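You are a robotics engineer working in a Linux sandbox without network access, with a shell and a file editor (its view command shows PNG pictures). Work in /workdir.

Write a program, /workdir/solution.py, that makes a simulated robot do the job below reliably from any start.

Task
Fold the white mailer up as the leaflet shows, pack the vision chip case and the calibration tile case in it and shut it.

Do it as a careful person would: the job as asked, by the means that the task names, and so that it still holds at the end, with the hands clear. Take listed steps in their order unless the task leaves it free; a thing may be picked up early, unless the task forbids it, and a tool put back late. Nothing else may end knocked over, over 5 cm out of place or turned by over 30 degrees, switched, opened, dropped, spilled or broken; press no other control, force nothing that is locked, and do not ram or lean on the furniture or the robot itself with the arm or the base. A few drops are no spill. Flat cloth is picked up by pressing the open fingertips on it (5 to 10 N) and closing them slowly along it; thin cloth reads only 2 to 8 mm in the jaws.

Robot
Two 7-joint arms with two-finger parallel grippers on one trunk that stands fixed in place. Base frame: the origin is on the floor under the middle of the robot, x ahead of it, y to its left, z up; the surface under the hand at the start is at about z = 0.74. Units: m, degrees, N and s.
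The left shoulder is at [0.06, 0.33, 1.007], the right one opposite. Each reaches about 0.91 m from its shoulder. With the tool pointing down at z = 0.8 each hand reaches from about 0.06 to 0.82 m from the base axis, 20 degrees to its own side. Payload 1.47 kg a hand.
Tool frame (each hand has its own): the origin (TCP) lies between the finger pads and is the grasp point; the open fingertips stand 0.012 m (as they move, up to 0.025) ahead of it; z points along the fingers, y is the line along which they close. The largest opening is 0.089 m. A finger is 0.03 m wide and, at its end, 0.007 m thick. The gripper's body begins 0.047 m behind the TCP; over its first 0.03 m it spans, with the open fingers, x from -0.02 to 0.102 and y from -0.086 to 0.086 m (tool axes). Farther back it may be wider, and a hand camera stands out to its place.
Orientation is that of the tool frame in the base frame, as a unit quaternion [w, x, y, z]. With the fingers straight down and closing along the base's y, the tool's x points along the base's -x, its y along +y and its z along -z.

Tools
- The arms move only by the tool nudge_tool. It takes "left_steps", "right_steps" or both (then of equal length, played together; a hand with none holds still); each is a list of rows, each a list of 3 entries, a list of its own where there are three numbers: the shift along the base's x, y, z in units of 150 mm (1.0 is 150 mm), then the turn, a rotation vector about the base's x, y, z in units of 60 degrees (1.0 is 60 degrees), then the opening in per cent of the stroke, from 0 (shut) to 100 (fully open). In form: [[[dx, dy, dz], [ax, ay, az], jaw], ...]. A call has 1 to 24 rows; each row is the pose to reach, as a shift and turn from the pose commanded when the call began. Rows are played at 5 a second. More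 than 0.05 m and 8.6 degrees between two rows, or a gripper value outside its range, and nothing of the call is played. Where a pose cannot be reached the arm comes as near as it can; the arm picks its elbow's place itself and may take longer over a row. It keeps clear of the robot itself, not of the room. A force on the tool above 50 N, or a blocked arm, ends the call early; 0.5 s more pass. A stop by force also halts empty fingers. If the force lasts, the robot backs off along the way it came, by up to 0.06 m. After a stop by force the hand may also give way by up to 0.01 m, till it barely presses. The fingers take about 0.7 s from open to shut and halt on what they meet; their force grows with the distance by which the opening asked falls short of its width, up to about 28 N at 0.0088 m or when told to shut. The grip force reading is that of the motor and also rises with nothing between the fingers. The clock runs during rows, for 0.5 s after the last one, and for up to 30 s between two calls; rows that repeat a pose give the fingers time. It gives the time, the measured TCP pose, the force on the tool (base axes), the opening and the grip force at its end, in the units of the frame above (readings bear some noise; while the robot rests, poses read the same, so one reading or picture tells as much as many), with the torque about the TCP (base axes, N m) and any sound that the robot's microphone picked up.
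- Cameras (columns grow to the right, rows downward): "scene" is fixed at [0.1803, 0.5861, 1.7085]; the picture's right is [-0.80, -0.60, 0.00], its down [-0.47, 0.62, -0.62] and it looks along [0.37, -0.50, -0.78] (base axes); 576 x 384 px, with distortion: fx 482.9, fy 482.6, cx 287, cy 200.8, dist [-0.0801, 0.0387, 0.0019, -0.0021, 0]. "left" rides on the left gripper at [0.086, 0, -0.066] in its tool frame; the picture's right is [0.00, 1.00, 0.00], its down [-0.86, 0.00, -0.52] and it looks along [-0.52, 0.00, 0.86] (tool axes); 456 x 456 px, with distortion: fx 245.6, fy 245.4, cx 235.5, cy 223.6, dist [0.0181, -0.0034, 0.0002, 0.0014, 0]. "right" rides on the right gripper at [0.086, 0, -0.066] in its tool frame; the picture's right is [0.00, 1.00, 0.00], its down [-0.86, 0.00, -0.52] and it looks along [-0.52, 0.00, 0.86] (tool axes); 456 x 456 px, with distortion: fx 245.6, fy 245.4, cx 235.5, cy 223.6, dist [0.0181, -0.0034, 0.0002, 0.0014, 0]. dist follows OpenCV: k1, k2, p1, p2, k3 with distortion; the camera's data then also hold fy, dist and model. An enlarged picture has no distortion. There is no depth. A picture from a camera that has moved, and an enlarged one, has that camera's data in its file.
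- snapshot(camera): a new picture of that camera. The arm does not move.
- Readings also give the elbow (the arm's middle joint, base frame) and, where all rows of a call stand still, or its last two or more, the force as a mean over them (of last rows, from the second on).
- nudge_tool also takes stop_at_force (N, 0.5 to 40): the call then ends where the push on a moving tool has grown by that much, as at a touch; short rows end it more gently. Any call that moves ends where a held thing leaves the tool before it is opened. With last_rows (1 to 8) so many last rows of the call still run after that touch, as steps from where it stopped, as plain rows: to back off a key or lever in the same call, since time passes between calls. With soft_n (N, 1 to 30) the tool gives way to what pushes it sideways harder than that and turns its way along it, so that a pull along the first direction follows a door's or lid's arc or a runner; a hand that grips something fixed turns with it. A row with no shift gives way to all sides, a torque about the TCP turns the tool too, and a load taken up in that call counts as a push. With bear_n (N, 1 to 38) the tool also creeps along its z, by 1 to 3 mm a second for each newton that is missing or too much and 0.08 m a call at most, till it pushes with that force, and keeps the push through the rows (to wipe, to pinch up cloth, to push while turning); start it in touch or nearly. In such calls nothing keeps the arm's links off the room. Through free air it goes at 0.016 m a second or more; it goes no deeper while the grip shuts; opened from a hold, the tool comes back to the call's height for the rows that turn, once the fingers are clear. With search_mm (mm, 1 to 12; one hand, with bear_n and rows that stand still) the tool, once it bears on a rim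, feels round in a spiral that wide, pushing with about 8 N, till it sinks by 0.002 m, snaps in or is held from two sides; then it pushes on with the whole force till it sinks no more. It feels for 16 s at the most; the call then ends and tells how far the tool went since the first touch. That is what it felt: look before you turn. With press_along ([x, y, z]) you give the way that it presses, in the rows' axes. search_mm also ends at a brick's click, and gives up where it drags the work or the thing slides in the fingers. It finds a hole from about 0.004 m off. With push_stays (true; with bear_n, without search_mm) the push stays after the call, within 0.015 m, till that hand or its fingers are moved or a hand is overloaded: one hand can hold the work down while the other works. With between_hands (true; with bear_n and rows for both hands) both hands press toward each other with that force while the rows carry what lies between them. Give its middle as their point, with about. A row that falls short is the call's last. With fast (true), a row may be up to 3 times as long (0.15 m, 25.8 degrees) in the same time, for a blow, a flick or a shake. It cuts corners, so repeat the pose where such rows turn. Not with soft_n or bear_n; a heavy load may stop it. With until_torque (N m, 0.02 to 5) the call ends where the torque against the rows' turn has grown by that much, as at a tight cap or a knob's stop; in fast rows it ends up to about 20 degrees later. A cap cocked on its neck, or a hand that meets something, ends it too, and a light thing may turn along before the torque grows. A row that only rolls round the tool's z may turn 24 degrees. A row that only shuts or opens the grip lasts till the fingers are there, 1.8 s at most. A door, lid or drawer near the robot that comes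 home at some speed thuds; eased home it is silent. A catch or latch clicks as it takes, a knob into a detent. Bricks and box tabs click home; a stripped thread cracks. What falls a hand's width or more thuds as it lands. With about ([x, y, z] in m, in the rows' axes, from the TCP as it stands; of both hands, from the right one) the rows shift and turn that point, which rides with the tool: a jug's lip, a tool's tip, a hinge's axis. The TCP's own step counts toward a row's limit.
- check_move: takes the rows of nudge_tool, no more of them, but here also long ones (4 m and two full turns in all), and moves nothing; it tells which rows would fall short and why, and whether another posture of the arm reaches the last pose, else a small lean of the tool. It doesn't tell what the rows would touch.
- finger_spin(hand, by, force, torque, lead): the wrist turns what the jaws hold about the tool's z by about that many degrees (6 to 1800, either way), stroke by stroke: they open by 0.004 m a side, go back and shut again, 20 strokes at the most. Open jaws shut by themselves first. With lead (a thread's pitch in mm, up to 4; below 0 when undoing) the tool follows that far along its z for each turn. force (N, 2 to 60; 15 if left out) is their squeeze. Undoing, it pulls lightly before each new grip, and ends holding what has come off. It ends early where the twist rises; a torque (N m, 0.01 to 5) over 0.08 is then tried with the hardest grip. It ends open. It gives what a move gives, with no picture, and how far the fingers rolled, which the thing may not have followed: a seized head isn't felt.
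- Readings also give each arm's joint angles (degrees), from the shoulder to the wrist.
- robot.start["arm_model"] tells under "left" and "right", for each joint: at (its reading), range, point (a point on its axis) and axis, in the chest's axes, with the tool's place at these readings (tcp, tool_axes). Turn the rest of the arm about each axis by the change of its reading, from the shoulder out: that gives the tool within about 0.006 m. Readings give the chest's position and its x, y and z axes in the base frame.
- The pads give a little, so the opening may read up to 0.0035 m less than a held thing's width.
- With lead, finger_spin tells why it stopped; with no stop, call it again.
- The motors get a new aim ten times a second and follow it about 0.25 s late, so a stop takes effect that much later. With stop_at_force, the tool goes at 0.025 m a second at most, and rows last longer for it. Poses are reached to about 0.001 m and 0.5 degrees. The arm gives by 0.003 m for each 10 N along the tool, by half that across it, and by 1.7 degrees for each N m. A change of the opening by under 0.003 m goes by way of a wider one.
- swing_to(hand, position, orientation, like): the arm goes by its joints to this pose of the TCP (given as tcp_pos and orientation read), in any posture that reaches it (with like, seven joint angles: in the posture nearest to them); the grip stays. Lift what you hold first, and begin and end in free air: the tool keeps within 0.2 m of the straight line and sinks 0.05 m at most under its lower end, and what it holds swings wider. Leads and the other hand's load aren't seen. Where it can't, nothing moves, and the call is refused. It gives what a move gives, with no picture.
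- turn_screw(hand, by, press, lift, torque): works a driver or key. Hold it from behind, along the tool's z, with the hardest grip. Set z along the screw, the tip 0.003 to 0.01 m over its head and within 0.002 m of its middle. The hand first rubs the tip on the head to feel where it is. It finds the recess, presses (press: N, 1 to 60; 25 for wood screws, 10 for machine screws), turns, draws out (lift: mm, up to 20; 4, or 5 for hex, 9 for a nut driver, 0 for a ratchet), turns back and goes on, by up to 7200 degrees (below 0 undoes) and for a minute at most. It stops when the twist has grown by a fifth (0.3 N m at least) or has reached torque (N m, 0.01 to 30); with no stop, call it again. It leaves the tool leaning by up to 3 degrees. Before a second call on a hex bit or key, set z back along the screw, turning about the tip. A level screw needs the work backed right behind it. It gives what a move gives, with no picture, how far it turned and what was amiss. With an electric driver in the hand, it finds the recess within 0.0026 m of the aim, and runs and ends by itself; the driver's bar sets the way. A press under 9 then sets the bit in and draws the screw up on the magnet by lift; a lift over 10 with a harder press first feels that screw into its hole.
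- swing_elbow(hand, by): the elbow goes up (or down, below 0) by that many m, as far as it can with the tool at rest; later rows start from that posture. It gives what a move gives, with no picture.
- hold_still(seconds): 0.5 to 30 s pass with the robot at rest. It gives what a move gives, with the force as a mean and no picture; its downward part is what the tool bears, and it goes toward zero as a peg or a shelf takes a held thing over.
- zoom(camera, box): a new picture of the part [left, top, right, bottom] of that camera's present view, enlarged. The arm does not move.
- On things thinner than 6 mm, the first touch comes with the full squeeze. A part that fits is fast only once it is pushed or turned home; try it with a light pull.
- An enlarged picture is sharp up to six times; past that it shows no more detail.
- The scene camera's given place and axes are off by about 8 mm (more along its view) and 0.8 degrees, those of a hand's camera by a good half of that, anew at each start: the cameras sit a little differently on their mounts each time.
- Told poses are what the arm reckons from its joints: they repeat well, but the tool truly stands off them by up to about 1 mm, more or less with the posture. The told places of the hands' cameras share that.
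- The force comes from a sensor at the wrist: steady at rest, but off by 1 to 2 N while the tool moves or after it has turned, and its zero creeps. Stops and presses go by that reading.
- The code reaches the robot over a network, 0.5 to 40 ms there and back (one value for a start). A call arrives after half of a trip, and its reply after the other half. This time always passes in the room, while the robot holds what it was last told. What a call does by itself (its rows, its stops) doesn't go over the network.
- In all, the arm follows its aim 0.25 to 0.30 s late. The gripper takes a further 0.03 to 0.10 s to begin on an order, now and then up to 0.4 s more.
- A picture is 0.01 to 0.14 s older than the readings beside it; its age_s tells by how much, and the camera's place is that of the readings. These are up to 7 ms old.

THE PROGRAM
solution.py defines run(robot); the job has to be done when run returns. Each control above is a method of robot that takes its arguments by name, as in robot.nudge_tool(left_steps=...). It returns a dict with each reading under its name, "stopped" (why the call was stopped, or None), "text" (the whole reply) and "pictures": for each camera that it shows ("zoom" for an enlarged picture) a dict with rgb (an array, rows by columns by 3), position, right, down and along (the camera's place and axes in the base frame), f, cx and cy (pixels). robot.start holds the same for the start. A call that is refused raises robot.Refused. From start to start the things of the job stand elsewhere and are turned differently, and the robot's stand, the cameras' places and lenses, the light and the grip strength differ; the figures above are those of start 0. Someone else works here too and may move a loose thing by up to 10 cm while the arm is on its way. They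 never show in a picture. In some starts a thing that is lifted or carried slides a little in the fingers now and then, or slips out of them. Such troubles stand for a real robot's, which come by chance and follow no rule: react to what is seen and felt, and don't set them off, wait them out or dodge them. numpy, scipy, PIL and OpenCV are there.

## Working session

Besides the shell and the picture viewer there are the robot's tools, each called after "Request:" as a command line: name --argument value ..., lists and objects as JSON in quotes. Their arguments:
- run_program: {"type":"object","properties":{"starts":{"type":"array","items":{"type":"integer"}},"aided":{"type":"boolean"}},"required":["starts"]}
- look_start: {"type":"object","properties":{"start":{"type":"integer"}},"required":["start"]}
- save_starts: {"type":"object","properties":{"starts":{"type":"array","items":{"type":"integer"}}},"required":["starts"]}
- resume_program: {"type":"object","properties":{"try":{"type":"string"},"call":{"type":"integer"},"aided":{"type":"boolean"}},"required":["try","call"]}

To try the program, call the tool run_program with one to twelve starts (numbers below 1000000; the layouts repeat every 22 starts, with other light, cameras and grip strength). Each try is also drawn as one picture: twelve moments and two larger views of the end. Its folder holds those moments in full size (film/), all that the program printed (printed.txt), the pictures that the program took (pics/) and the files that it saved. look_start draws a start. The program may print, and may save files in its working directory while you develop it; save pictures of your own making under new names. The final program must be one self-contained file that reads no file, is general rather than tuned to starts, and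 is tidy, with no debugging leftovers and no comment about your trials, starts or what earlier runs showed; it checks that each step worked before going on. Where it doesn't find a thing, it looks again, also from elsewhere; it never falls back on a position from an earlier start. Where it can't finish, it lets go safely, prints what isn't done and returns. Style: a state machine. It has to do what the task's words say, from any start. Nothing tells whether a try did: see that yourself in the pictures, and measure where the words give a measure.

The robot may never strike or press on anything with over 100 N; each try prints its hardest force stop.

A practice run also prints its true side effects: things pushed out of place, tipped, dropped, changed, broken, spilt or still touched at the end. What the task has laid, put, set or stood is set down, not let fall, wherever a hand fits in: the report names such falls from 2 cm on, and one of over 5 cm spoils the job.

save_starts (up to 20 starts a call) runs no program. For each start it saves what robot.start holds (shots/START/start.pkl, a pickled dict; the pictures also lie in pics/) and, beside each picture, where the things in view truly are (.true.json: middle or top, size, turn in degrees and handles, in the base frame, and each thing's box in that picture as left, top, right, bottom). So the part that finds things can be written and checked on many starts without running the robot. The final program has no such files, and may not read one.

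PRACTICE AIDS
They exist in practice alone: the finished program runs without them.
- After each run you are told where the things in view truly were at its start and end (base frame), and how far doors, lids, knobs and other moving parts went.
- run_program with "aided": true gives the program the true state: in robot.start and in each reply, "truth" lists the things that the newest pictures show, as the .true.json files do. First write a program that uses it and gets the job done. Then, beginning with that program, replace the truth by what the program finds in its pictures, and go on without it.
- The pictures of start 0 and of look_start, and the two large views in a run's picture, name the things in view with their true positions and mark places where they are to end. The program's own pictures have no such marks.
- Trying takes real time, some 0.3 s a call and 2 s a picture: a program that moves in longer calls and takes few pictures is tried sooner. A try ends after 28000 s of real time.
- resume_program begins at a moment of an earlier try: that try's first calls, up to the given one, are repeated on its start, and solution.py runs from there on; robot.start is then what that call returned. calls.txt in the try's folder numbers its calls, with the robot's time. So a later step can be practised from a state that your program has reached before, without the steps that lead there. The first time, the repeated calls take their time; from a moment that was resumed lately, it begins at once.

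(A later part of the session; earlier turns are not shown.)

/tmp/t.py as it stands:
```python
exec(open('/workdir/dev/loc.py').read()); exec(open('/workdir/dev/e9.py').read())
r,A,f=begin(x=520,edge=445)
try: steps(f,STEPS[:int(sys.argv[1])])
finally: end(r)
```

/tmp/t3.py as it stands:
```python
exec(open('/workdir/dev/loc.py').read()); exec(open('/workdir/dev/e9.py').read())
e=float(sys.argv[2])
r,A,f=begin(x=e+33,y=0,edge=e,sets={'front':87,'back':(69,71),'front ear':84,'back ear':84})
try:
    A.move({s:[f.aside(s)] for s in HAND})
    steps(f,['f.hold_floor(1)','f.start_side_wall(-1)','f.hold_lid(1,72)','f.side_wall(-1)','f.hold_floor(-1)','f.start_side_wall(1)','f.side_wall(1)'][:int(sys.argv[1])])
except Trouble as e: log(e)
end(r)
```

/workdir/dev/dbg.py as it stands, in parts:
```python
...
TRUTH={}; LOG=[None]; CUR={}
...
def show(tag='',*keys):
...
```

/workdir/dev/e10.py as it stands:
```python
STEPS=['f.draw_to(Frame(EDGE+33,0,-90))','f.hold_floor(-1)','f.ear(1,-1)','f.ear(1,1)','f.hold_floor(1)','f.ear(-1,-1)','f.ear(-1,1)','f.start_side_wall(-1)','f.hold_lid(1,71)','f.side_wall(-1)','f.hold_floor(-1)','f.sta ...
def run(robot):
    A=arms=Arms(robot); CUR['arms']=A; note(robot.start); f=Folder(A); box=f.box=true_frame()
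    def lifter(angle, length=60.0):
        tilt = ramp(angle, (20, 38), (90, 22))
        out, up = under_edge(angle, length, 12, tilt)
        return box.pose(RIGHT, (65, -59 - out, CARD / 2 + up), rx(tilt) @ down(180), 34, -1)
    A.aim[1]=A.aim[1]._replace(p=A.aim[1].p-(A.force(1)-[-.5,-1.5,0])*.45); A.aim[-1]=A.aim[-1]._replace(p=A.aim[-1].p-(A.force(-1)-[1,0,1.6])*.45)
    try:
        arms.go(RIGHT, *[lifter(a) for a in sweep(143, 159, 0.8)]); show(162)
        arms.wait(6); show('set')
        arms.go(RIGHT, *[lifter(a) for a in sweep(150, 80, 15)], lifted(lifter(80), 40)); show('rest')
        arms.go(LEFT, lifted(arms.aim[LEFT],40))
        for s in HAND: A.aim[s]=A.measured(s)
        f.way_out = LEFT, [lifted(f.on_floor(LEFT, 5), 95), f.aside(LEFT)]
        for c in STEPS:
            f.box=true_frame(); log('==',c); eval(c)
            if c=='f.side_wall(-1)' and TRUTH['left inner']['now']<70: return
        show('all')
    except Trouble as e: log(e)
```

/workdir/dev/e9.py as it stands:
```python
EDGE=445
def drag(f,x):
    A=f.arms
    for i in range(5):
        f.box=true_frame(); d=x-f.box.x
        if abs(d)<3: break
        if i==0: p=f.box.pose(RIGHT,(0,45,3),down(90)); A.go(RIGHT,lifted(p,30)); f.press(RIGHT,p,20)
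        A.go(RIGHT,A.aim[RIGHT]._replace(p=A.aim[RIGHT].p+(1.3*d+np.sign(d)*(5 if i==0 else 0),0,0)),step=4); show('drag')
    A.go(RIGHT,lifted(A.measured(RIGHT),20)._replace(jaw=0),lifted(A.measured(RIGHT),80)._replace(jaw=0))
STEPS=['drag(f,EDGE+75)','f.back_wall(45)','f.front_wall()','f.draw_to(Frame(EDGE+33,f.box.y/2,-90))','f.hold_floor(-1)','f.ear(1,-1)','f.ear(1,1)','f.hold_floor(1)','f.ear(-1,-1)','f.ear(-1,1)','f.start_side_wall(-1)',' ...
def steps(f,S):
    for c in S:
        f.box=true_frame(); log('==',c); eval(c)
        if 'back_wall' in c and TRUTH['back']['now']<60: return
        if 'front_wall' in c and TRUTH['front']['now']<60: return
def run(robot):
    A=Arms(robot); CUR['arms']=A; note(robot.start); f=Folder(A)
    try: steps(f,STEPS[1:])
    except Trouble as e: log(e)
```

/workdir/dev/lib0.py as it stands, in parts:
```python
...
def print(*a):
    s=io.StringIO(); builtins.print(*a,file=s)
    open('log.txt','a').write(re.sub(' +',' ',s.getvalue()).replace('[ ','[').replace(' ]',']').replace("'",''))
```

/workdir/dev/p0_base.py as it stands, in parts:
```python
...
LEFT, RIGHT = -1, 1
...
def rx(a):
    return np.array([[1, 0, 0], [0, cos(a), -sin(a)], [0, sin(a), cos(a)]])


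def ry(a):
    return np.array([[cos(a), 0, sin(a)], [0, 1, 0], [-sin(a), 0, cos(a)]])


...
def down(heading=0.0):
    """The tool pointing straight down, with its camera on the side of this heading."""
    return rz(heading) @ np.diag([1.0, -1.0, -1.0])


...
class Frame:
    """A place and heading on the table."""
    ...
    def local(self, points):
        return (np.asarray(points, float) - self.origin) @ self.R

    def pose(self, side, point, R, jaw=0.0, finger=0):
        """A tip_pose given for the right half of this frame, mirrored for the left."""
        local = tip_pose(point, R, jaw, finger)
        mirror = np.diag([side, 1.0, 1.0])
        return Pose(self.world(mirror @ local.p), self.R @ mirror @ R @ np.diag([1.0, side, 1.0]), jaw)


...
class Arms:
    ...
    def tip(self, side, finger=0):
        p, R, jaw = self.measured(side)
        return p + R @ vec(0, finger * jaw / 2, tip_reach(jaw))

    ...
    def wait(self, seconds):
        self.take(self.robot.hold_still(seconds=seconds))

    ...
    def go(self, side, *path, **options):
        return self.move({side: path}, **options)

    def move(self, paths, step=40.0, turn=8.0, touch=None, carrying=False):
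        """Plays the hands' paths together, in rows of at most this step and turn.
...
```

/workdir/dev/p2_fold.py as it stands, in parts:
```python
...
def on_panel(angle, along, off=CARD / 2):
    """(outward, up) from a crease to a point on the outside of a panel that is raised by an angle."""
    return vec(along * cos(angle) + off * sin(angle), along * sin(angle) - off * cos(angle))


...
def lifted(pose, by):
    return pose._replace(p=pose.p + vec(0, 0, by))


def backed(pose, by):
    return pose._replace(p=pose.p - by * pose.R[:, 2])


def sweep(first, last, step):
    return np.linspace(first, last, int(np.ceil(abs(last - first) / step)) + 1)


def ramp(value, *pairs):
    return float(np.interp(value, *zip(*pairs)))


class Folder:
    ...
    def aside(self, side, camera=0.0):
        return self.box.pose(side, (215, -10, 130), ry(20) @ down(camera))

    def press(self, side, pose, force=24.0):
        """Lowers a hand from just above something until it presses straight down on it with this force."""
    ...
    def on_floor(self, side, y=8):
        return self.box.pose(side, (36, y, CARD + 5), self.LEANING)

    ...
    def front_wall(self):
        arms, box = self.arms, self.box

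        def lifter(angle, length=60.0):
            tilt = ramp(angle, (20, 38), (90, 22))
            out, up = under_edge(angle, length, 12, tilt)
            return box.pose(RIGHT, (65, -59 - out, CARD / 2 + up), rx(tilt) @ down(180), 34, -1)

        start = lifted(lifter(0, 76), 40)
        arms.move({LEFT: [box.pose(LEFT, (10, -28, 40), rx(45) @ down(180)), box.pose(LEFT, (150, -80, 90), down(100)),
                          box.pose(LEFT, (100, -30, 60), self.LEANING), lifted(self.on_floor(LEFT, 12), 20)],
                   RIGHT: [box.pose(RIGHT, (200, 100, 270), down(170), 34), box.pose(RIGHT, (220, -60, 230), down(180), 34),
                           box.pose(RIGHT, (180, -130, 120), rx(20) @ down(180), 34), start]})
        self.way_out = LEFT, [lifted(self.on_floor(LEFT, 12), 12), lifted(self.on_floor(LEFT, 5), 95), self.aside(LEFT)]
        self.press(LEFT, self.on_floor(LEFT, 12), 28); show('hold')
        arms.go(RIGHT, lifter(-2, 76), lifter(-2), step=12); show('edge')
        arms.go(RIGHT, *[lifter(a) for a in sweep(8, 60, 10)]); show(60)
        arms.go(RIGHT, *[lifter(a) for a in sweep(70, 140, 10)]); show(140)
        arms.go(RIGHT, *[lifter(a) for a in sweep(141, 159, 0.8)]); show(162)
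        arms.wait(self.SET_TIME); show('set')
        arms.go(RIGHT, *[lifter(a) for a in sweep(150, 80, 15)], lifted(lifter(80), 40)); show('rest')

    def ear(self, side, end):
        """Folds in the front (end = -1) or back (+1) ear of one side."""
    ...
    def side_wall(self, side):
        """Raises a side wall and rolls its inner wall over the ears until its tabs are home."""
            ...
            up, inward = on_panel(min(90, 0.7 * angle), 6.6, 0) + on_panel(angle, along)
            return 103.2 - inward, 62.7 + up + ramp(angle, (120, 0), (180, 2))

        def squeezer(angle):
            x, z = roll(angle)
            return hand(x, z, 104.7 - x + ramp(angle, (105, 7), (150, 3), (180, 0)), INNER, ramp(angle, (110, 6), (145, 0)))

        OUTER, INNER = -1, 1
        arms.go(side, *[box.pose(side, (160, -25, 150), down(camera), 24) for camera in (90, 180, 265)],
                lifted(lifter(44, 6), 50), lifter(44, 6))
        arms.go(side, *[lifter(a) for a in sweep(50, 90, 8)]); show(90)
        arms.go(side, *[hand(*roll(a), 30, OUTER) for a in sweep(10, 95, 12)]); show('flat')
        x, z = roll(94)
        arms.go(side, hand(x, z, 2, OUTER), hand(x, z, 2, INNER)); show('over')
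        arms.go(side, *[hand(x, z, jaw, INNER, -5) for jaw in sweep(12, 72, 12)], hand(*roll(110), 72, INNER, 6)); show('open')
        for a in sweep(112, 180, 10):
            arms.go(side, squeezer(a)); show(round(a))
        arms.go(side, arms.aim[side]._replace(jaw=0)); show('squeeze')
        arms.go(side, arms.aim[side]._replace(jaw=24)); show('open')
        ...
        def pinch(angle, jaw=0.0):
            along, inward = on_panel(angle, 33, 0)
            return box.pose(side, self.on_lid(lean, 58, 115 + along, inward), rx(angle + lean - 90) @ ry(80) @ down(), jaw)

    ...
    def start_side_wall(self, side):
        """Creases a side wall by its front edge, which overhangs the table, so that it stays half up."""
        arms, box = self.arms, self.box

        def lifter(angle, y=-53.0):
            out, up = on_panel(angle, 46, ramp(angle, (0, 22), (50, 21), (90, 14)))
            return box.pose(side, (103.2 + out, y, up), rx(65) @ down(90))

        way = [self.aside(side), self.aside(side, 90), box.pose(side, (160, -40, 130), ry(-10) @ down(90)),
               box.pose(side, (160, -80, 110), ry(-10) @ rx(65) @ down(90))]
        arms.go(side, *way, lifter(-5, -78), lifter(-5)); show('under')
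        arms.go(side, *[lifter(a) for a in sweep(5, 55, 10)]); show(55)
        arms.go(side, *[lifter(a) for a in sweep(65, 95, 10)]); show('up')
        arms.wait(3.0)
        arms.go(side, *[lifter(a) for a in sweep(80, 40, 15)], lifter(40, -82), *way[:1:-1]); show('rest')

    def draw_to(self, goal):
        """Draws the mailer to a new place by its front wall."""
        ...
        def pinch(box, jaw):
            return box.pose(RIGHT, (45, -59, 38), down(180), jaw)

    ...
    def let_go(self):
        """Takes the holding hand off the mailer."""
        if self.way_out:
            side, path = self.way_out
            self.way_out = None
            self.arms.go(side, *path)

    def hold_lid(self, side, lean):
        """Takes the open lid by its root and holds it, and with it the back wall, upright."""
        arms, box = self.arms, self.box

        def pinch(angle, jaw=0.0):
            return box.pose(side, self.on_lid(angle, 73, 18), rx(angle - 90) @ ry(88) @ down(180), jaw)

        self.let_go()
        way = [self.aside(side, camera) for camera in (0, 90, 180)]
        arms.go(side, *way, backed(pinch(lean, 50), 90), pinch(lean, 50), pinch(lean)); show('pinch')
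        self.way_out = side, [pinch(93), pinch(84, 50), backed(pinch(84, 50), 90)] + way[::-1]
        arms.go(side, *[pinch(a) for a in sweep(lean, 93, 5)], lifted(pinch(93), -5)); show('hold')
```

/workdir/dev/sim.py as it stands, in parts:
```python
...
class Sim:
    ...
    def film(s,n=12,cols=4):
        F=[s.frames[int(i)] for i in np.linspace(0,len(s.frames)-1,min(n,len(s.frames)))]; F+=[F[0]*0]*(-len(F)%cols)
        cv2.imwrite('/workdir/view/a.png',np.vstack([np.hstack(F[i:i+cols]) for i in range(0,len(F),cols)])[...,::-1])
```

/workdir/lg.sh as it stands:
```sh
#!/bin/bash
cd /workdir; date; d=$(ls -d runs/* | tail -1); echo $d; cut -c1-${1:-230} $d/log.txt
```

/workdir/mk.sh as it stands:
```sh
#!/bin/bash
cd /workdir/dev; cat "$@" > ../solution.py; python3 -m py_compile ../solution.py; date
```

```bash
cd /workdir && python3 dev/rep.py p2_fold.py <<'E'
    def hold_floor(self, side, y=-18.0):
        """Holds the floor down, so near the front wall that this can't lean in."""
        way = [self.aside(side), lifted(self.on_floor(side, 0), 95), lifted(self.on_floor(side, 2), 12),
               lifted(self.on_floor(side, y), 8)]
        self.let_go()
        self.arms.move({-side: [self.aside(-side)], side: way})
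        self.way_out = side, way[::-1]
        self.press(side, self.on_floor(side, y)); show('hold')
E
sed -i 's/sweep(141, 159, 0.8)/sweep(141, 161, 0.9)/' dev/p2_fold.py; sed -i "s/sweep(143, 159, 0.8)/sweep(143, 161, 0.8)/; s/'f.hold_floor(-1)','f.start/'f.hold_floor(-1,0)','f.start/" dev/e10.py; python3 /tmp/t.py 10 2>&1 | tail -n +20 | grep -v "^==" | cut -c1-170; ./mk.sh p0_base.py p2_fold.py dbg.py e9.py e10.py
```

```text
free 87.2 l[-211 33 130]  r[216 -10 130]  @478,1,-90 
hold 97.6 l[-38 -20 9] F[-9.5 -11.4 35.7] r[216 -8 130]  @477,1,-90 tilt2 
ear30 100.8 l[-38 -20 9] F[-4.7 -6 29.2] r[143 -53 18] F[0.2 -1.1 -0.4] @478,0,-90 tilt2 rfe=25
ear 103.1 l[-38 -20 9] F[-3.1 -3.9 26.5] r[71 -33 23] F[1.4 0.9 -0.3] @479,0,-90 tilt2 rfe=157
rest 107.8 l[-37 -20 9] F[-1.4 -2.1 24.2] r[169 -23 75]  @479,0,-90 tilt2 rfe=93
ear30 110.6 l[-37 -20 9] F[-0.9 -1.6 23.4] r[144 53 19] F[0.1 1.1 -0.3] @479,0,-90 tilt2 back=83 rbe=26
ear 112.9 l[-37 -20 9] F[-0.7 -1.2 23.3] r[72 34 23] F[1.5 -0.6 0.4] @479,0,-90 tilt2 back=75 rbe=151
rest 117.6 l[-37 -20 9] F[-0.5 -1.1 23] r[170 22 75]  @479,0,-90 tilt2 back=73 rbe=89 rfe=80
hold 130.8 l[-215 -8 130]  r[38 -19 9] F[9.6 -11.4 35.7] @478,-0,-90 tilt2 
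ear30 134.1 l[-143 -53 18] F[-0.2 -1.1 -0.6] r[38 -19 9] F[4.7 -5.8 29.1] @479,0,-90 tilt2 lfe=25
ear 136.4 l[-71 -33 23] F[-1.4 0.9 -0.3] r[38 -19 9] F[3 -3.8 26.5] @480,1,-90 tilt2 lfe=157
rest 141.1 l[-169 -23 75]  r[38 -19 9] F[1.3 -2 24.2] @480,1,-90 tilt2 lfe=93
ear30 143.9 l[-144 53 19] F[-0.1 1.1 -0.3] r[38 -19 9] F[0.9 -1.5 23.5] @480,1,-90 tilt2 back=83 lbe=26
ear 146.2 l[-72 34 23] F[-1.5 -0.5 0.4] r[38 -19 9] F[0.7 -1.2 23.4] @480,1,-90 tilt2 back=76 lbe=151
rest 150.9 l[-170 22 75]  r[38 -19 9] F[0.5 -1.1 23.1] @480,1,-90 tilt2 back=73 lbe=89 lfe=80
hits {(left palm, tuck): (31.1, 12.0), (left link-1, front): (90.8, 12.6), (right link1, front): (124.0, 16.4)} real 36
{left: (([-4., -9., -20., 108., -111., 18., 34]), ([37., 34., 28., 156., 114., 68., 94])), right: (([-105., -58., -8., 62., -26., -19., -107]), ([37., 71., 139., 158., 11
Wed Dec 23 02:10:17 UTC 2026
```

```bash
cd /workdir && sed -i 's/def hold_floor(self, side, y=-18.0)/def hold_floor(self, side, y=-11.0)/' dev/p2_fold.py; ./mk.sh p0_base.py p2_fold.py dbg.py e9.py e10.py
```

```text
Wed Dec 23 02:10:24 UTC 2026
```

Request:
resume_program --try "017_start8" --call 38 --aided true

```text
start 8: the program ran to its end; ended at 187 s after 48 calls; force stops 0; side effects: none; picture: runs/020_start8/film.png
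truly, at the start (base frame, m): white mailer middle [0.57, 0.041, 0.741], turned -92.0 degrees; vision chip case middle [0.654, 0.415, 0.749], turned 53.0 degrees; white mailer inside top [0.574, 0.041, 0.743], turned -92.0 degrees; calibration tile case middle [0.701, -0.238, 0.749], turned 135.0 degrees; white mailer left front ear middle [0.487, 0.17, 0.741], turned to -0.0 degrees (shut 90.0, open 0.0); white mailer left inner wall middle [0.578, 0.242, 0.741], turned to 0.0 degrees (shut 90.0, open 0.0); white mailer left wall top middle [0.576, 0.209, 0.741], turned to 0.0 degrees (shut 90.0, open 0.0); white mailer left outer wall middle [0.575, 0.175, 0.741], turned to -0.0 degrees (shut 90.0, open 0.0); white mailer right front ear middle [0.478, -0.082, 0.741], turned to -0.0 degrees (shut 90.0, open 0.0); white mailer right inner wall middle [0.563, -0.16, 0.741], turned to 0.0 degrees (shut 90.0, open 0.0); white mailer right wall top middle [0.565, -0.127, 0.741], turned to 0.0 degrees (shut 90.0, open 0.0); white mailer right outer wall middle [0.566, -0.093, 0.741], turned to -0.0 degrees (shut 90.0, open 0.0); white mailer front wall middle [0.481, 0.044, 0.741], turned to -0.0 degrees (shut 90.0, open 0.0); white mailer left back ear middle [0.663, 0.164, 0.741], turned to 0.0 degrees (shut 90.0, open 0.0); white mailer right back ear middle [0.654, -0.088, 0.741], turned to 0.0 degrees (shut 90.0, open 0.0); white mailer back wall middle [0.66, 0.038, 0.741], turned to -0.0 degrees (shut 90.0, open 0.0)
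truly, at the end (base frame, m): white mailer middle [0.48, 0.001, 0.741], turned -91.0 degrees; vision chip case middle [0.654, 0.415, 0.749], turned 53.0 degrees; white mailer inside top [0.484, 0.001, 0.743], turned -91.0 degrees; calibration tile case middle [0.701, -0.238, 0.749], turned 135.0 degrees; white mailer left inner wall middle [0.482, 0.173, 0.811], turned to -0.0 degrees (shut 90.0, open 0.0); white mailer right lid wing middle [0.581, -0.114, 0.853], turned to 0.1 degrees (shut 90.0, open 0.0); white mailer right back ear middle [0.525, -0.102, 0.778], turned to 83.1 degrees (shut 90.0, open 0.0); white mailer left wall top middle [0.482, 0.15, 0.788], turned to -0.0 degrees (shut 90.0, open 0.0); white mailer right inner wall middle [0.478, -0.2, 0.742], turned to -0.0 degrees (shut 90.0, open 0.0); white mailer right wall top middle [0.479, -0.167, 0.742], turned to -0.0 degrees (shut 90.0, open 0.0); white mailer right outer wall middle [0.479, -0.133, 0.742], turned to 0.3 degrees (shut 90.0, open 0.0); white mailer left front ear middle [0.445, 0.102, 0.773], turned to 88.2 degrees (shut 90.0, open 0.0); white mailer left outer wall middle [0.482, 0.126, 0.763], turned to 45.5 degrees (shut 90.0, open 0.0); white mailer right front ear middle [0.443, -0.098, 0.773], turned to 89.9 degrees (shut 90.0, open 0.0); white mailer left back ear middle [0.527, 0.104, 0.778], turned to 83.6 degrees (shut 90.0, open 0.0); white mailer left lid wing middle [0.583, 0.115, 0.853], turned to 0.1 degrees (shut 90.0, open 0.0)
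truly, parts that move: white mailer left front ear turns from 90 (shut) to 0 (open) degrees: -0 at the start, -63.8 to 153.4 on the way, 88.2 at the end; white mailer left inner wall turns from 90 (shut) to 0 (open) degrees: 0 at the start, 0 to 0 on the way, -0 at the end; white mailer left wall top turns from 90 (shut) to 0 (open) degrees: 0 at the start, 0 to 0 on the way, -0 at the end; white mailer left outer wall turns from 90 (shut) to 0 (open) degrees: -0 at the start, -0 to 87 on the way, 45.5 at the end; white mailer right front ear turns from 90 (shut) to 0 (open) degrees: -0 at the start, -63.8 to 158.3 on the way, 89.9 at the end; white mailer right inner wall turns from 90 (shut) to 0 (open) degrees: 0 at the start, 0 to 0 on the way, -0 at the end; white mailer right wall top turns from 90 (shut) to 0 (open) degrees: 0 at the start, 0 to 0 on the way, -0 at the end; white mailer right outer wall turns from 90 (shut) to 0 (open) degrees: -0 at the start, -0 to 0.4 on the way, 0.3 at the end
```

```bash
cd /workdir && ./lg.sh 170
```

```text
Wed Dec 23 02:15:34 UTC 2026
runs/020_start8
162 81.3 l[-36 14 9] F[0.6 1.5 26.7] r[65 -0 30]w35 F[4.1 -7.4 9.7] @517,46,-91 back=74 front=154 lfe=-55 rfe=-55
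set 87.9 l[-36 14 9] F[1 2.5 26.2] r[65 0 28]w34 F[2.9 -5.7 6.4] @517,46,-91 front=156 lfe=-64 rfe=-64
rest 89.8 l[-35 14 9] F[0.9 2.1 26.6] r[66 -55 95]w34 F[1.5 -0.7 -0.1] @517,46,-91 front=93 lfe=-34 rfe=-34
== f.draw_to(Frame(EDGE+33,0,-90))
pinch 95.5 l[-214 -8 130] F[0.3 1.1 1.6] r[46 -60 38]w3 F[1.6 -0.9 -0.1] @515,46,-91 front=90
drawn 97.2 l[-259 32 130] F[0.4 1.1 1.6] r[46 -59 38]w3 F[1.4 -0.6 -0.2] @479,1,-90 
free 101.8 l[-259 32 130] F[0.4 1.1 1.7] r[216 -11 130] F[1.4 -0.8 0.3] @479,1,-90 
== f.hold_floor(-1)
hold 108.4 l[-36 -10 7] F[0.5 -0.9 23.2] r[215 -10 130] F[1.3 -0.9 0.3] @479,1,-90 tilt1 back=72
== f.ear(1,-1)
ear30 112.1 l[-36 -10 7] F[0.6 -0.6 23.3] r[144 -51 19] F[1.3 -1.8 0] @479,1,-90 tilt1 rfe=26
ear 114.5 l[-36 -10 7] F[0.6 -0.6 23] r[70 -33 24] F[2 -0.4 0] @479,1,-90 tilt1 rfe=158
rest 119.9 l[-36 -9 7] F[0.3 -0.6 23] r[171 -20 75] F[1.3 -0.6 0.5] @479,1,-90 tilt1 rfe=90
== f.ear(1,1)
ear30 122.9 l[-36 -9 7] F[0.5 -0.9 23.3] r[144 53 19] F[1.2 0.2 0] @479,1,-90 tilt1 back=77 rbe=30
ear 125.4 l[-36 -9 8] F[0.3 -0.4 23] r[71 34 23] F[1 -1 0.5] @479,1,-90 tilt1 back=69 rbe=147
rest 130.8 l[-36 -10 7] F[0.3 -0.5 22.9] r[171 20 75] F[0.9 -0.7 0.3] @480,1,-90 tilt1 rbe=83
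== f.hold_floor(1)
hold 139.4 l[-214 -9 131] F[0.2 1 1.6] r[37 -9 8] F[2.4 -4 20.6] @479,2,-90 
== f.ear(-1,-1)
ear30 143.0 l[-144 -50 18] F[0.3 0.3 0.9] r[36 -9 8] F[2.2 -4.5 20.6] @479,2,-90 lfe=27
ear 146.2 l[-71 -33 23] F[0.4 1.7 2.1] r[36 -10 8] F[2.3 -4.1 20.6] @480,2,-90 front=84 lfe=153
rest 151.6 l[-170 -21 75] F[0.6 1 1.6] r[36 -10 8] F[2.2 -3.5 20.1] @480,2,-90 lfe=88
== f.ear(-1,1)
ear30 154.5 l[-144 53 18] F[-0.3 1.9 0.7] r[36 -10 8] F[2.4 -3.6 20.3] @480,2,-90 back=79 lbe=28
ear 156.9 l[-71 34 23] F[-0.4 0.3 1.5] r[37 -10 7] F[2.1 -3.6 20.1] @480,2,-90 back=69 lbe=147
rest 162.2 l[-170 21 74] F[0.6 0.6 1.4] r[37 -10 7] F[2.4 -3.3 19.9] @480,2,-90 lbe=84
== f.start_side_wall(-1)
under 169.6 l[-148 -52 -27] F[-0.2 1.5 2.9] r[36 -9 7] F[1.5 -2.1 19.3] @480,2,-90 
55 171.3 l[-146 -54 25] F[-1 0.1 1] r[36 -10 8] F[1 -1.2 19.1] @481,2,-90 lo=50
up 172.7 l[-114 -54 47] F[-4.2 0.6 2.2] r[36 -10 8] F[1.3 -1.3 18.9] @481,2,-90 lbe=88 lo=87
rest 180.2 l[-160 -43 129] F[-0 1.4 2] r[36 -9 8] F[1.3 -1.3 19.6] @481,1,-91 lbe=84 lo=46
== f.hold_lid(1,71)
 ! 187.3 [the right forearm leant on something, up to 26 N, stopped in row 17 (right hand): the arm was blocked (forearm on something outside); the commanded pose is now 
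a move was stopped in row 17 (right hand): the arm was blocked (forearm on something outside); the commanded pose is now the measured one
```

```bash
cd /workdir && ls runs/020_start8/film | tail -2; tail -8 runs/020_start8/calls.txt; python3 -c "
import cv2
im=cv2.imread('runs/020_start8/film.png'); print(im.shape); h=im.shape[0]; cv2.imwrite('view/a.png',im[int(h*.58):])"
```

```text
10_180s.png
11_187s.png
79 168.7 s nudge_tool
80 169.6 s nudge_tool
81 171.3 s nudge_tool
82 172.7 s nudge_tool
83 176.2 s hold_still
84 180.2 s nudge_tool
85 182.7 s nudge_tool
86 187.3 s nudge_tool
(1000, 1280, 3)
```

View /workdir/view/a.png

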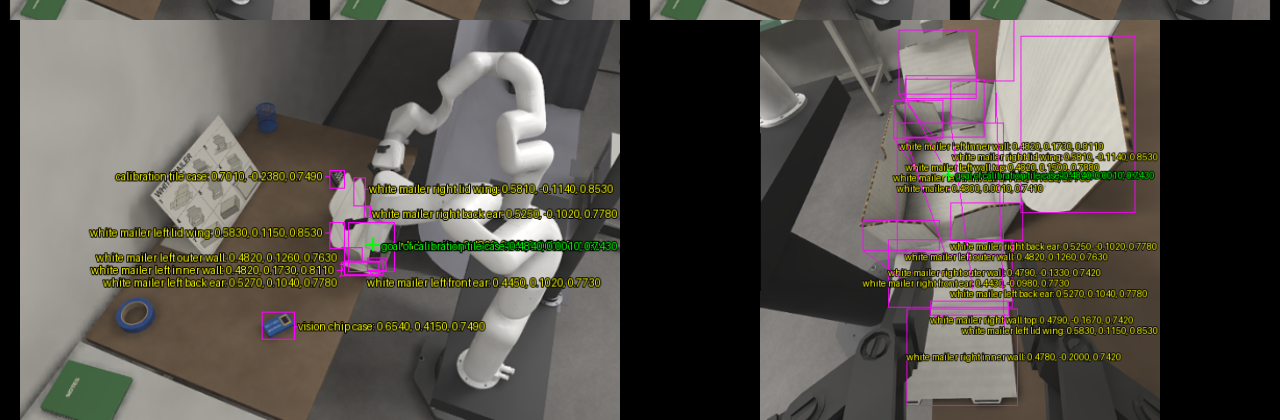

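```bash
cd /workdir && python3 - <<'E'
s=open('dev/p2_fold.py').read()
s=s.replace('''        arms.go(side, *[box.pose(side, (160, -25, 150), down(camera), 24) for camera in (90, 180, 265)],
                lifted(lifter(44, 6), 50), lifter(44, 6))
''','''        arms.go(side, *[box.pose(side, (160, -25, 150), down(camera), 24) for camera in (90, 180, 265)])
        arms.go(side, *[box.pose(side, (75, y, z), down(270), 24) for y, z in ((-100, 120), (-100, 45), (-74, 45), (-85, 50), (-85, 120))]); show('front')
        arms.go(side, lifted(lifter(40, 6), 60), lifter(40, 6))
''').replace("sweep(50, 90, 8)]); show(90)","sweep(46, 90, 8)]); show(90)")
s=s.replace("ry(88) @ down(180)","ry(85) @ down(180)").replace("backed(pinch(lean, 50), 90)","backed(pinch(lean, 50), 80)").replace("backed(pinch(84, 50), 90)","backed(pinch(84, 50), 80)")
s=s.replace("sweep(65, 95, 10)]); show('up')","sweep(65, 96, 10)]); show('up')")
open('dev/p2_fold.py','w').write(s)
s=open('dev/e10.py').read()
s="STEPS=['f.draw_to(Frame(EDGE+33,0,-90))','f.hold_floor(1)','f.ear(-1,-1)','f.ear(-1,1)','f.hold_floor(-1)','f.ear(1,-1)','f.ear(1,1)','f.start_side_wall(1)','f.hold_lid(-1,71)','f.side_wall(1)','f.hold_floor(1,0)','f.start_side_wall(-1)','f.side_wall(-1)','f.draw_to(Frame(EDGE+90,0,-90))']\n"+s[s.index('def run'):].replace("c=='f.side_wall(-1)' and TRUTH['left inner']","c=='f.side_wall(1)' and TRUTH['right inner']")
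open('dev/e10.py','w').write(s)
s=open('dev/p2_fold.py').read()
s=s.replace('''        self.let_go()
        arms.go(RIGHT, backed(pinch(self.box, 44), 50),''','''        self.let_go()
        if self.box.local(arms.tip(RIGHT))[0] > 150:
            arms.go(RIGHT, *[self.aside(RIGHT, camera) for camera in (0, 90, 180)], self.box.pose(RIGHT, (150, -59, 110), down(180)))
        arms.go(RIGHT, backed(pinch(self.box, 44), 50),''')
open('dev/p2_fold.py','w').write(s)
E
sed -i "s/steps(f,\[.*\]\[:/steps(f,['f.hold_floor(-1)','f.start_side_wall(1)','f.hold_lid(-1,72)','f.side_wall(1)','f.hold_floor(1,0)','f.start_side_wall(-1)','f.side_wall(-1)','f.draw_to(Frame(e+90,0,-90))'][:/" /tmp/t3.py; (python3 /tmp/t3.py 8 445 2>&1| grep "!\|hits\|left:\|^front\|^rest" | cut -c1-250) & (python3 /tmp/t3.py 8 325 2>&1 > /tmp/o2; wait); wait;  grep "!\|hits\|left:\|^front\|^rest" /tmp/o2 | cut -c1-250; ./mk.sh p0_base.py p2_fold.py dbg.py e9.py e10.py
```

```text
 ! 24.4 [right hand out of reach 0.002 [20 31 30 160 -131 81 175]]
rest 35.0 l[-36 -12 8] F[-0.6 1.2 21.1] r[158 -53 130]  @484,1,-87 ro=48
front 52.0 l[-73 61 81]w3 F[-2.1 -0.2 10.9] r[75 -85 120]w24  @482,-1,-87 front=88
 ! 67.2 [heard: a click]
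rest 74.5 l[-73 60 82]w3 F[-1.7 -0.3 10.7] r[215 -11 130]  @482,-1,-87 
rest 108.4 l[-158 -52 130]  r[36 -0 8] F[0.3 1.4 21.2] @489,-0,-90 lo=48
front 114.7 l[-75 -85 120]w24  r[36 -0 8] F[0.5 0.6 21.9] @489,-0,-90 
 ! 129.9 [heard: a click]
rest 137.3 l[-215 -11 130]  r[36 -0 8] F[0.4 0.1 22.2] @489,0,-90 
hits {(left palm, left wing): (57.8, 7.7)} real 31
{left: (([-18., -6., -12., 109., -134., 21., -160]), ([33., 45., 58., 161., 85., 87., 167])), right: (([5., -4., -13., 120., -136., 25., -164]), ([35., 31., 45., 162., 42., 79., 173]))}
 ! 15.2 [force over 50 N]
hits {} real 3
{left: (([1., -29., 7., 149., 30., 14., 77]), ([36., 10., 20., 159., 61., 52., 86])), right: (([11., -30., -8., 159., 21., 49., 83]), ([16., -29., -2., 159., 25., 50., 85]))}
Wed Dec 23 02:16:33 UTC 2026
```

```bash
cd /workdir && python3 dev/rep.py p2_fold.py <<'E'
    def start_side_wall(self, side):
        """Creases a side wall by its front edge, which overhangs the table, so that it stays half up."""
        arms, box = self.arms, self.box
        slant = ry(-10) @ rx(47) @ down(90)

        def lifter(angle):
            out, up = on_panel(angle, 46, ramp(angle, (0, 21), (50, 19), (90, 12)))
            return box.pose(side, (103.2 + out, ramp(angle, (40, -60), (90, -57)), up), slant)

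        way = [self.aside(side), self.aside(side, 90), box.pose(side, (160, -50, 130), ry(-10) @ down(90)),
               box.pose(side, (155, -95, 70), slant)]
        arms.go(side, *way, backed(lifter(-8), 42), lifter(-8)); show('under')
        arms.go(side, *[lifter(a) for a in sweep(5, 55, 10)]); show(55)
        arms.go(side, *[lifter(a) for a in sweep(65, 95, 10)]); show('up')
        arms.wait(3.0)
        arms.go(side, *[lifter(a) for a in sweep(80, 38, 15)], backed(lifter(38), 42), *way[:1:-1]); show('rest')
E
(python3 /tmp/t3.py 2 475 2>&1| cut -c1-250) & (python3 /tmp/t3.py 2 325 2>&1 > /tmp/o2; wait); wait;  cat /tmp/o2 | cut -c1-250; ./mk.sh p0_base.py p2_fold.py dbg.py e9.py e10.py
```

```text
== f.hold_floor(-1)
hold 18.0 l[-36 -11 8] F[-7.4 -10.1 32.9] r[215 -11 130]  @509,-0,-90 back=69 front=87 lbe=84 lfe=84 rbe=84 rfe=84
== f.start_side_wall(1)
under 23.8 l[-36 -11 8] F[-2.2 -3.5 25.5] r[145 -61 -27]  @511,-1,-90 
55 25.5 l[-36 -11 8] F[0.2 1.2 20.8] r[142 -67 27]  @514,-1,-88 ro=6
up 26.8 l[-36 -11 8] F[0.1 1.5 21.1] r[112 -64 46] F[5.1 -3 2.8] @514,-1,-88 front=89
rest 33.4 l[-36 -11 8] F[-0.4 0.7 21.5] r[158 -58 130]  @514,-0,-88 
hits {(left link-1, front): (26.3, 3.3)} real 6
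{left: (([-4., 1., 7., 125., 26., 23., 78]), ([23., 26., 17., 131., 38., 49., 95])), right: (([7., 1., -4., 127., -122., 38., 34]), ([31., 21., 19., 151., 27., 56., 147]))}
== f.hold_floor(-1)
 ! 15.2 [force over 50 N]
a move was force over 50 N
hits {} real 3
{left: (([1., -29., 7., 149., 30., 14., 77]), ([36., 10., 20., 159., 61., 52., 86])), right: (([11., -30., -8., 159., 21., 49., 83]), ([16., -29., -2., 159., 25., 50., 85]))}
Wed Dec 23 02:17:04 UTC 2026
```

```bash
cd /workdir && python3 - <<'E'
s=open('dev/p2_fold.py').read()
s=s.replace("ramp(angle, (0, 21), (50, 19), (90, 12))","ramp(angle, (50, 21), (90, 16))").replace("(103.2 + out, ramp(angle, (40, -60), (90, -57)), up), slant","(104.5 + out, -50, up - 10), slant")
s=s.replace("backed(lifter(-8), 42), lifter(-8)","backed(lifter(-9), 55), lifter(-9)").replace("backed(lifter(38), 42)","backed(lifter(38), 55)")
open('dev/p2_fold.py','w').write(s)
E
sed -i 's/e+33/e+28/' /tmp/t3.py; sed -i 's/EDGE+33/EDGE+28/' dev/e10.py;  python3 /tmp/t3.py 2 475 2>&1| cut -c1-250;  ./mk.sh p0_base.py p2_fold.py dbg.py e9.py e10.py
```

```text
== f.hold_floor(-1)
hold 18.0 l[-36 -11 8] F[-7.6 -10.3 33.2] r[215 -11 130]  @504,-0,-90 back=69 front=87 lbe=84 lfe=84 rbe=84 rfe=84
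== f.start_side_wall(1)
under 23.8 l[-36 -11 8] F[-2.3 -3.5 25.6] r[146 -51 -38]  @505,-1,-90 
55 25.5 l[-36 -12 8] F[0.7 2.9 19.3] r[146 -65 13] F[0.6 -1.8 -3.6] @510,0,-88 ro=40
up 26.8 l[-36 -12 8] F[0.7 4.1 18.5] r[116 -68 34] F[2.4 -3.3 -2.4] @512,1,-86 rbe=88 rfe=89 ro=85
rest 33.4 l[-36 -12 8] F[-0.8 2 20.6] r[157 -68 130]  @511,1,-86 ro=47
hits {} real 6
{left: (([-3., 0., 7., 126., 27., 23., 78]), ([24., 25., 17., 132., 39., 49., 94])), right: (([7., 0., -4., 128., -123., 38., 34]), ([32., 24., 19., 150., 27., 56., 148]))}
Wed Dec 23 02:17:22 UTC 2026
```

Request:
resume_program --try "017_start8" --call 38 --aided true

```text
start 8: the program ran to its end; ended at 142 s after 31 calls; force stops 0; side effects: loan box on the floor; picture: runs/021_start8/film.png
truly, at the start (base frame, m): white mailer middle [0.57, 0.041, 0.741], turned -92.0 degrees; vision chip case middle [0.654, 0.415, 0.749], turned 53.0 degrees; white mailer inside top [0.574, 0.041, 0.743], turned -92.0 degrees; calibration tile case middle [0.701, -0.238, 0.749], turned 135.0 degrees; white mailer left front ear middle [0.487, 0.17, 0.741], turned to -0.0 degrees (shut 90.0, open 0.0); white mailer left inner wall middle [0.578, 0.242, 0.741], turned to 0.0 degrees (shut 90.0, open 0.0); white mailer left wall top middle [0.576, 0.209, 0.741], turned to 0.0 degrees (shut 90.0, open 0.0); white mailer left outer wall middle [0.575, 0.175, 0.741], turned to -0.0 degrees (shut 90.0, open 0.0); white mailer right front ear middle [0.478, -0.082, 0.741], turned to -0.0 degrees (shut 90.0, open 0.0); white mailer right inner wall middle [0.563, -0.16, 0.741], turned to 0.0 degrees (shut 90.0, open 0.0); white mailer right wall top middle [0.565, -0.127, 0.741], turned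 to 0.0 degrees (shut 90.0, open 0.0); white mailer right outer wall middle [0.566, -0.093, 0.741], turned to -0.0 degrees (shut 90.0, open 0.0); white mailer front wall middle [0.481, 0.044, 0.741], turned to -0.0 degrees (shut 90.0, open 0.0); white mailer left back ear middle [0.663, 0.164, 0.741], turned to 0.0 degrees (shut 90.0, open 0.0); white mailer right back ear middle [0.654, -0.088, 0.741], turned to 0.0 degrees (shut 90.0, open 0.0); white mailer back wall middle [0.66, 0.038, 0.741], turned to -0.0 degrees (shut 90.0, open 0.0)
truly, at the end (base frame, m): white mailer middle [0.42, -0.196, 0.051], turned -109.0 degrees; vision chip case middle [0.654, 0.415, 0.749], turned 53.0 degrees; calibration tile case middle [0.701, -0.238, 0.749], turned 135.0 degrees
truly, parts that move: white mailer left front ear turns from 90 (shut) to 0 (open) degrees: -0 at the start, -63.8 to 146.3 on the way, 82.1 at the end; white mailer left inner wall turns from 90 (shut) to 0 (open) degrees: 0 at the start, 0 to 0 on the way, -0 at the end; white mailer left wall top turns from 90 (shut) to 0 (open) degrees: 0 at the start, 0 to 0 on the way, 0 at the end; white mailer left outer wall turns from 90 (shut) to 0 (open) degrees: -0 at the start, -0 to 2.2 on the way, 1.9 at the end; white mailer right front ear turns from 90 (shut) to 0 (open) degrees: -0 at the start, -63.8 to -0 on the way, -34.2 at the end; white mailer right inner wall turns from 90 (shut) to 0 (open) degrees: 0 at the start, 0 to 0 on the way, -0 at the end; white mailer right wall top turns from 90 (shut) to 0 (open) degrees: 0 at the start, 0 to 0 on the way, -0 at the end; white mailer right outer wall turns from 90 (shut) to 0 (open) degrees: -0 at the start, -0 to 0.2 on the way, 0.2 at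 the end
```

```bash
cd /workdir && ./lg.sh 170 | grep -v "^ear\|^== f.ear" | tail -n +10
```

```text
== f.hold_floor(1)
hold 108.8 l[-215 -10 131] F[0.3 1.2 1.5] r[35 -11 7] F[2.2 -4.2 21.1] @473,1,-90 tilt7 back=71
rest 120.6 l[-170 -21 76] F[0.7 0.9 1.8] r[35 -11 7] F[2.1 -3.7 20.6] @473,1,-90 tilt7 lfe=82
rest 131.3 l[-187 65 76] F[1 1 1.5] r[17 -2 -2] F[8.1 -16.7 14.8] @452,-23,-83 tilt45 back=24 lbe=69 lw=31 lid=-2
== f.hold_floor(-1)
 ! 134.7 [heard: thud]
the holding hand got no hold
```

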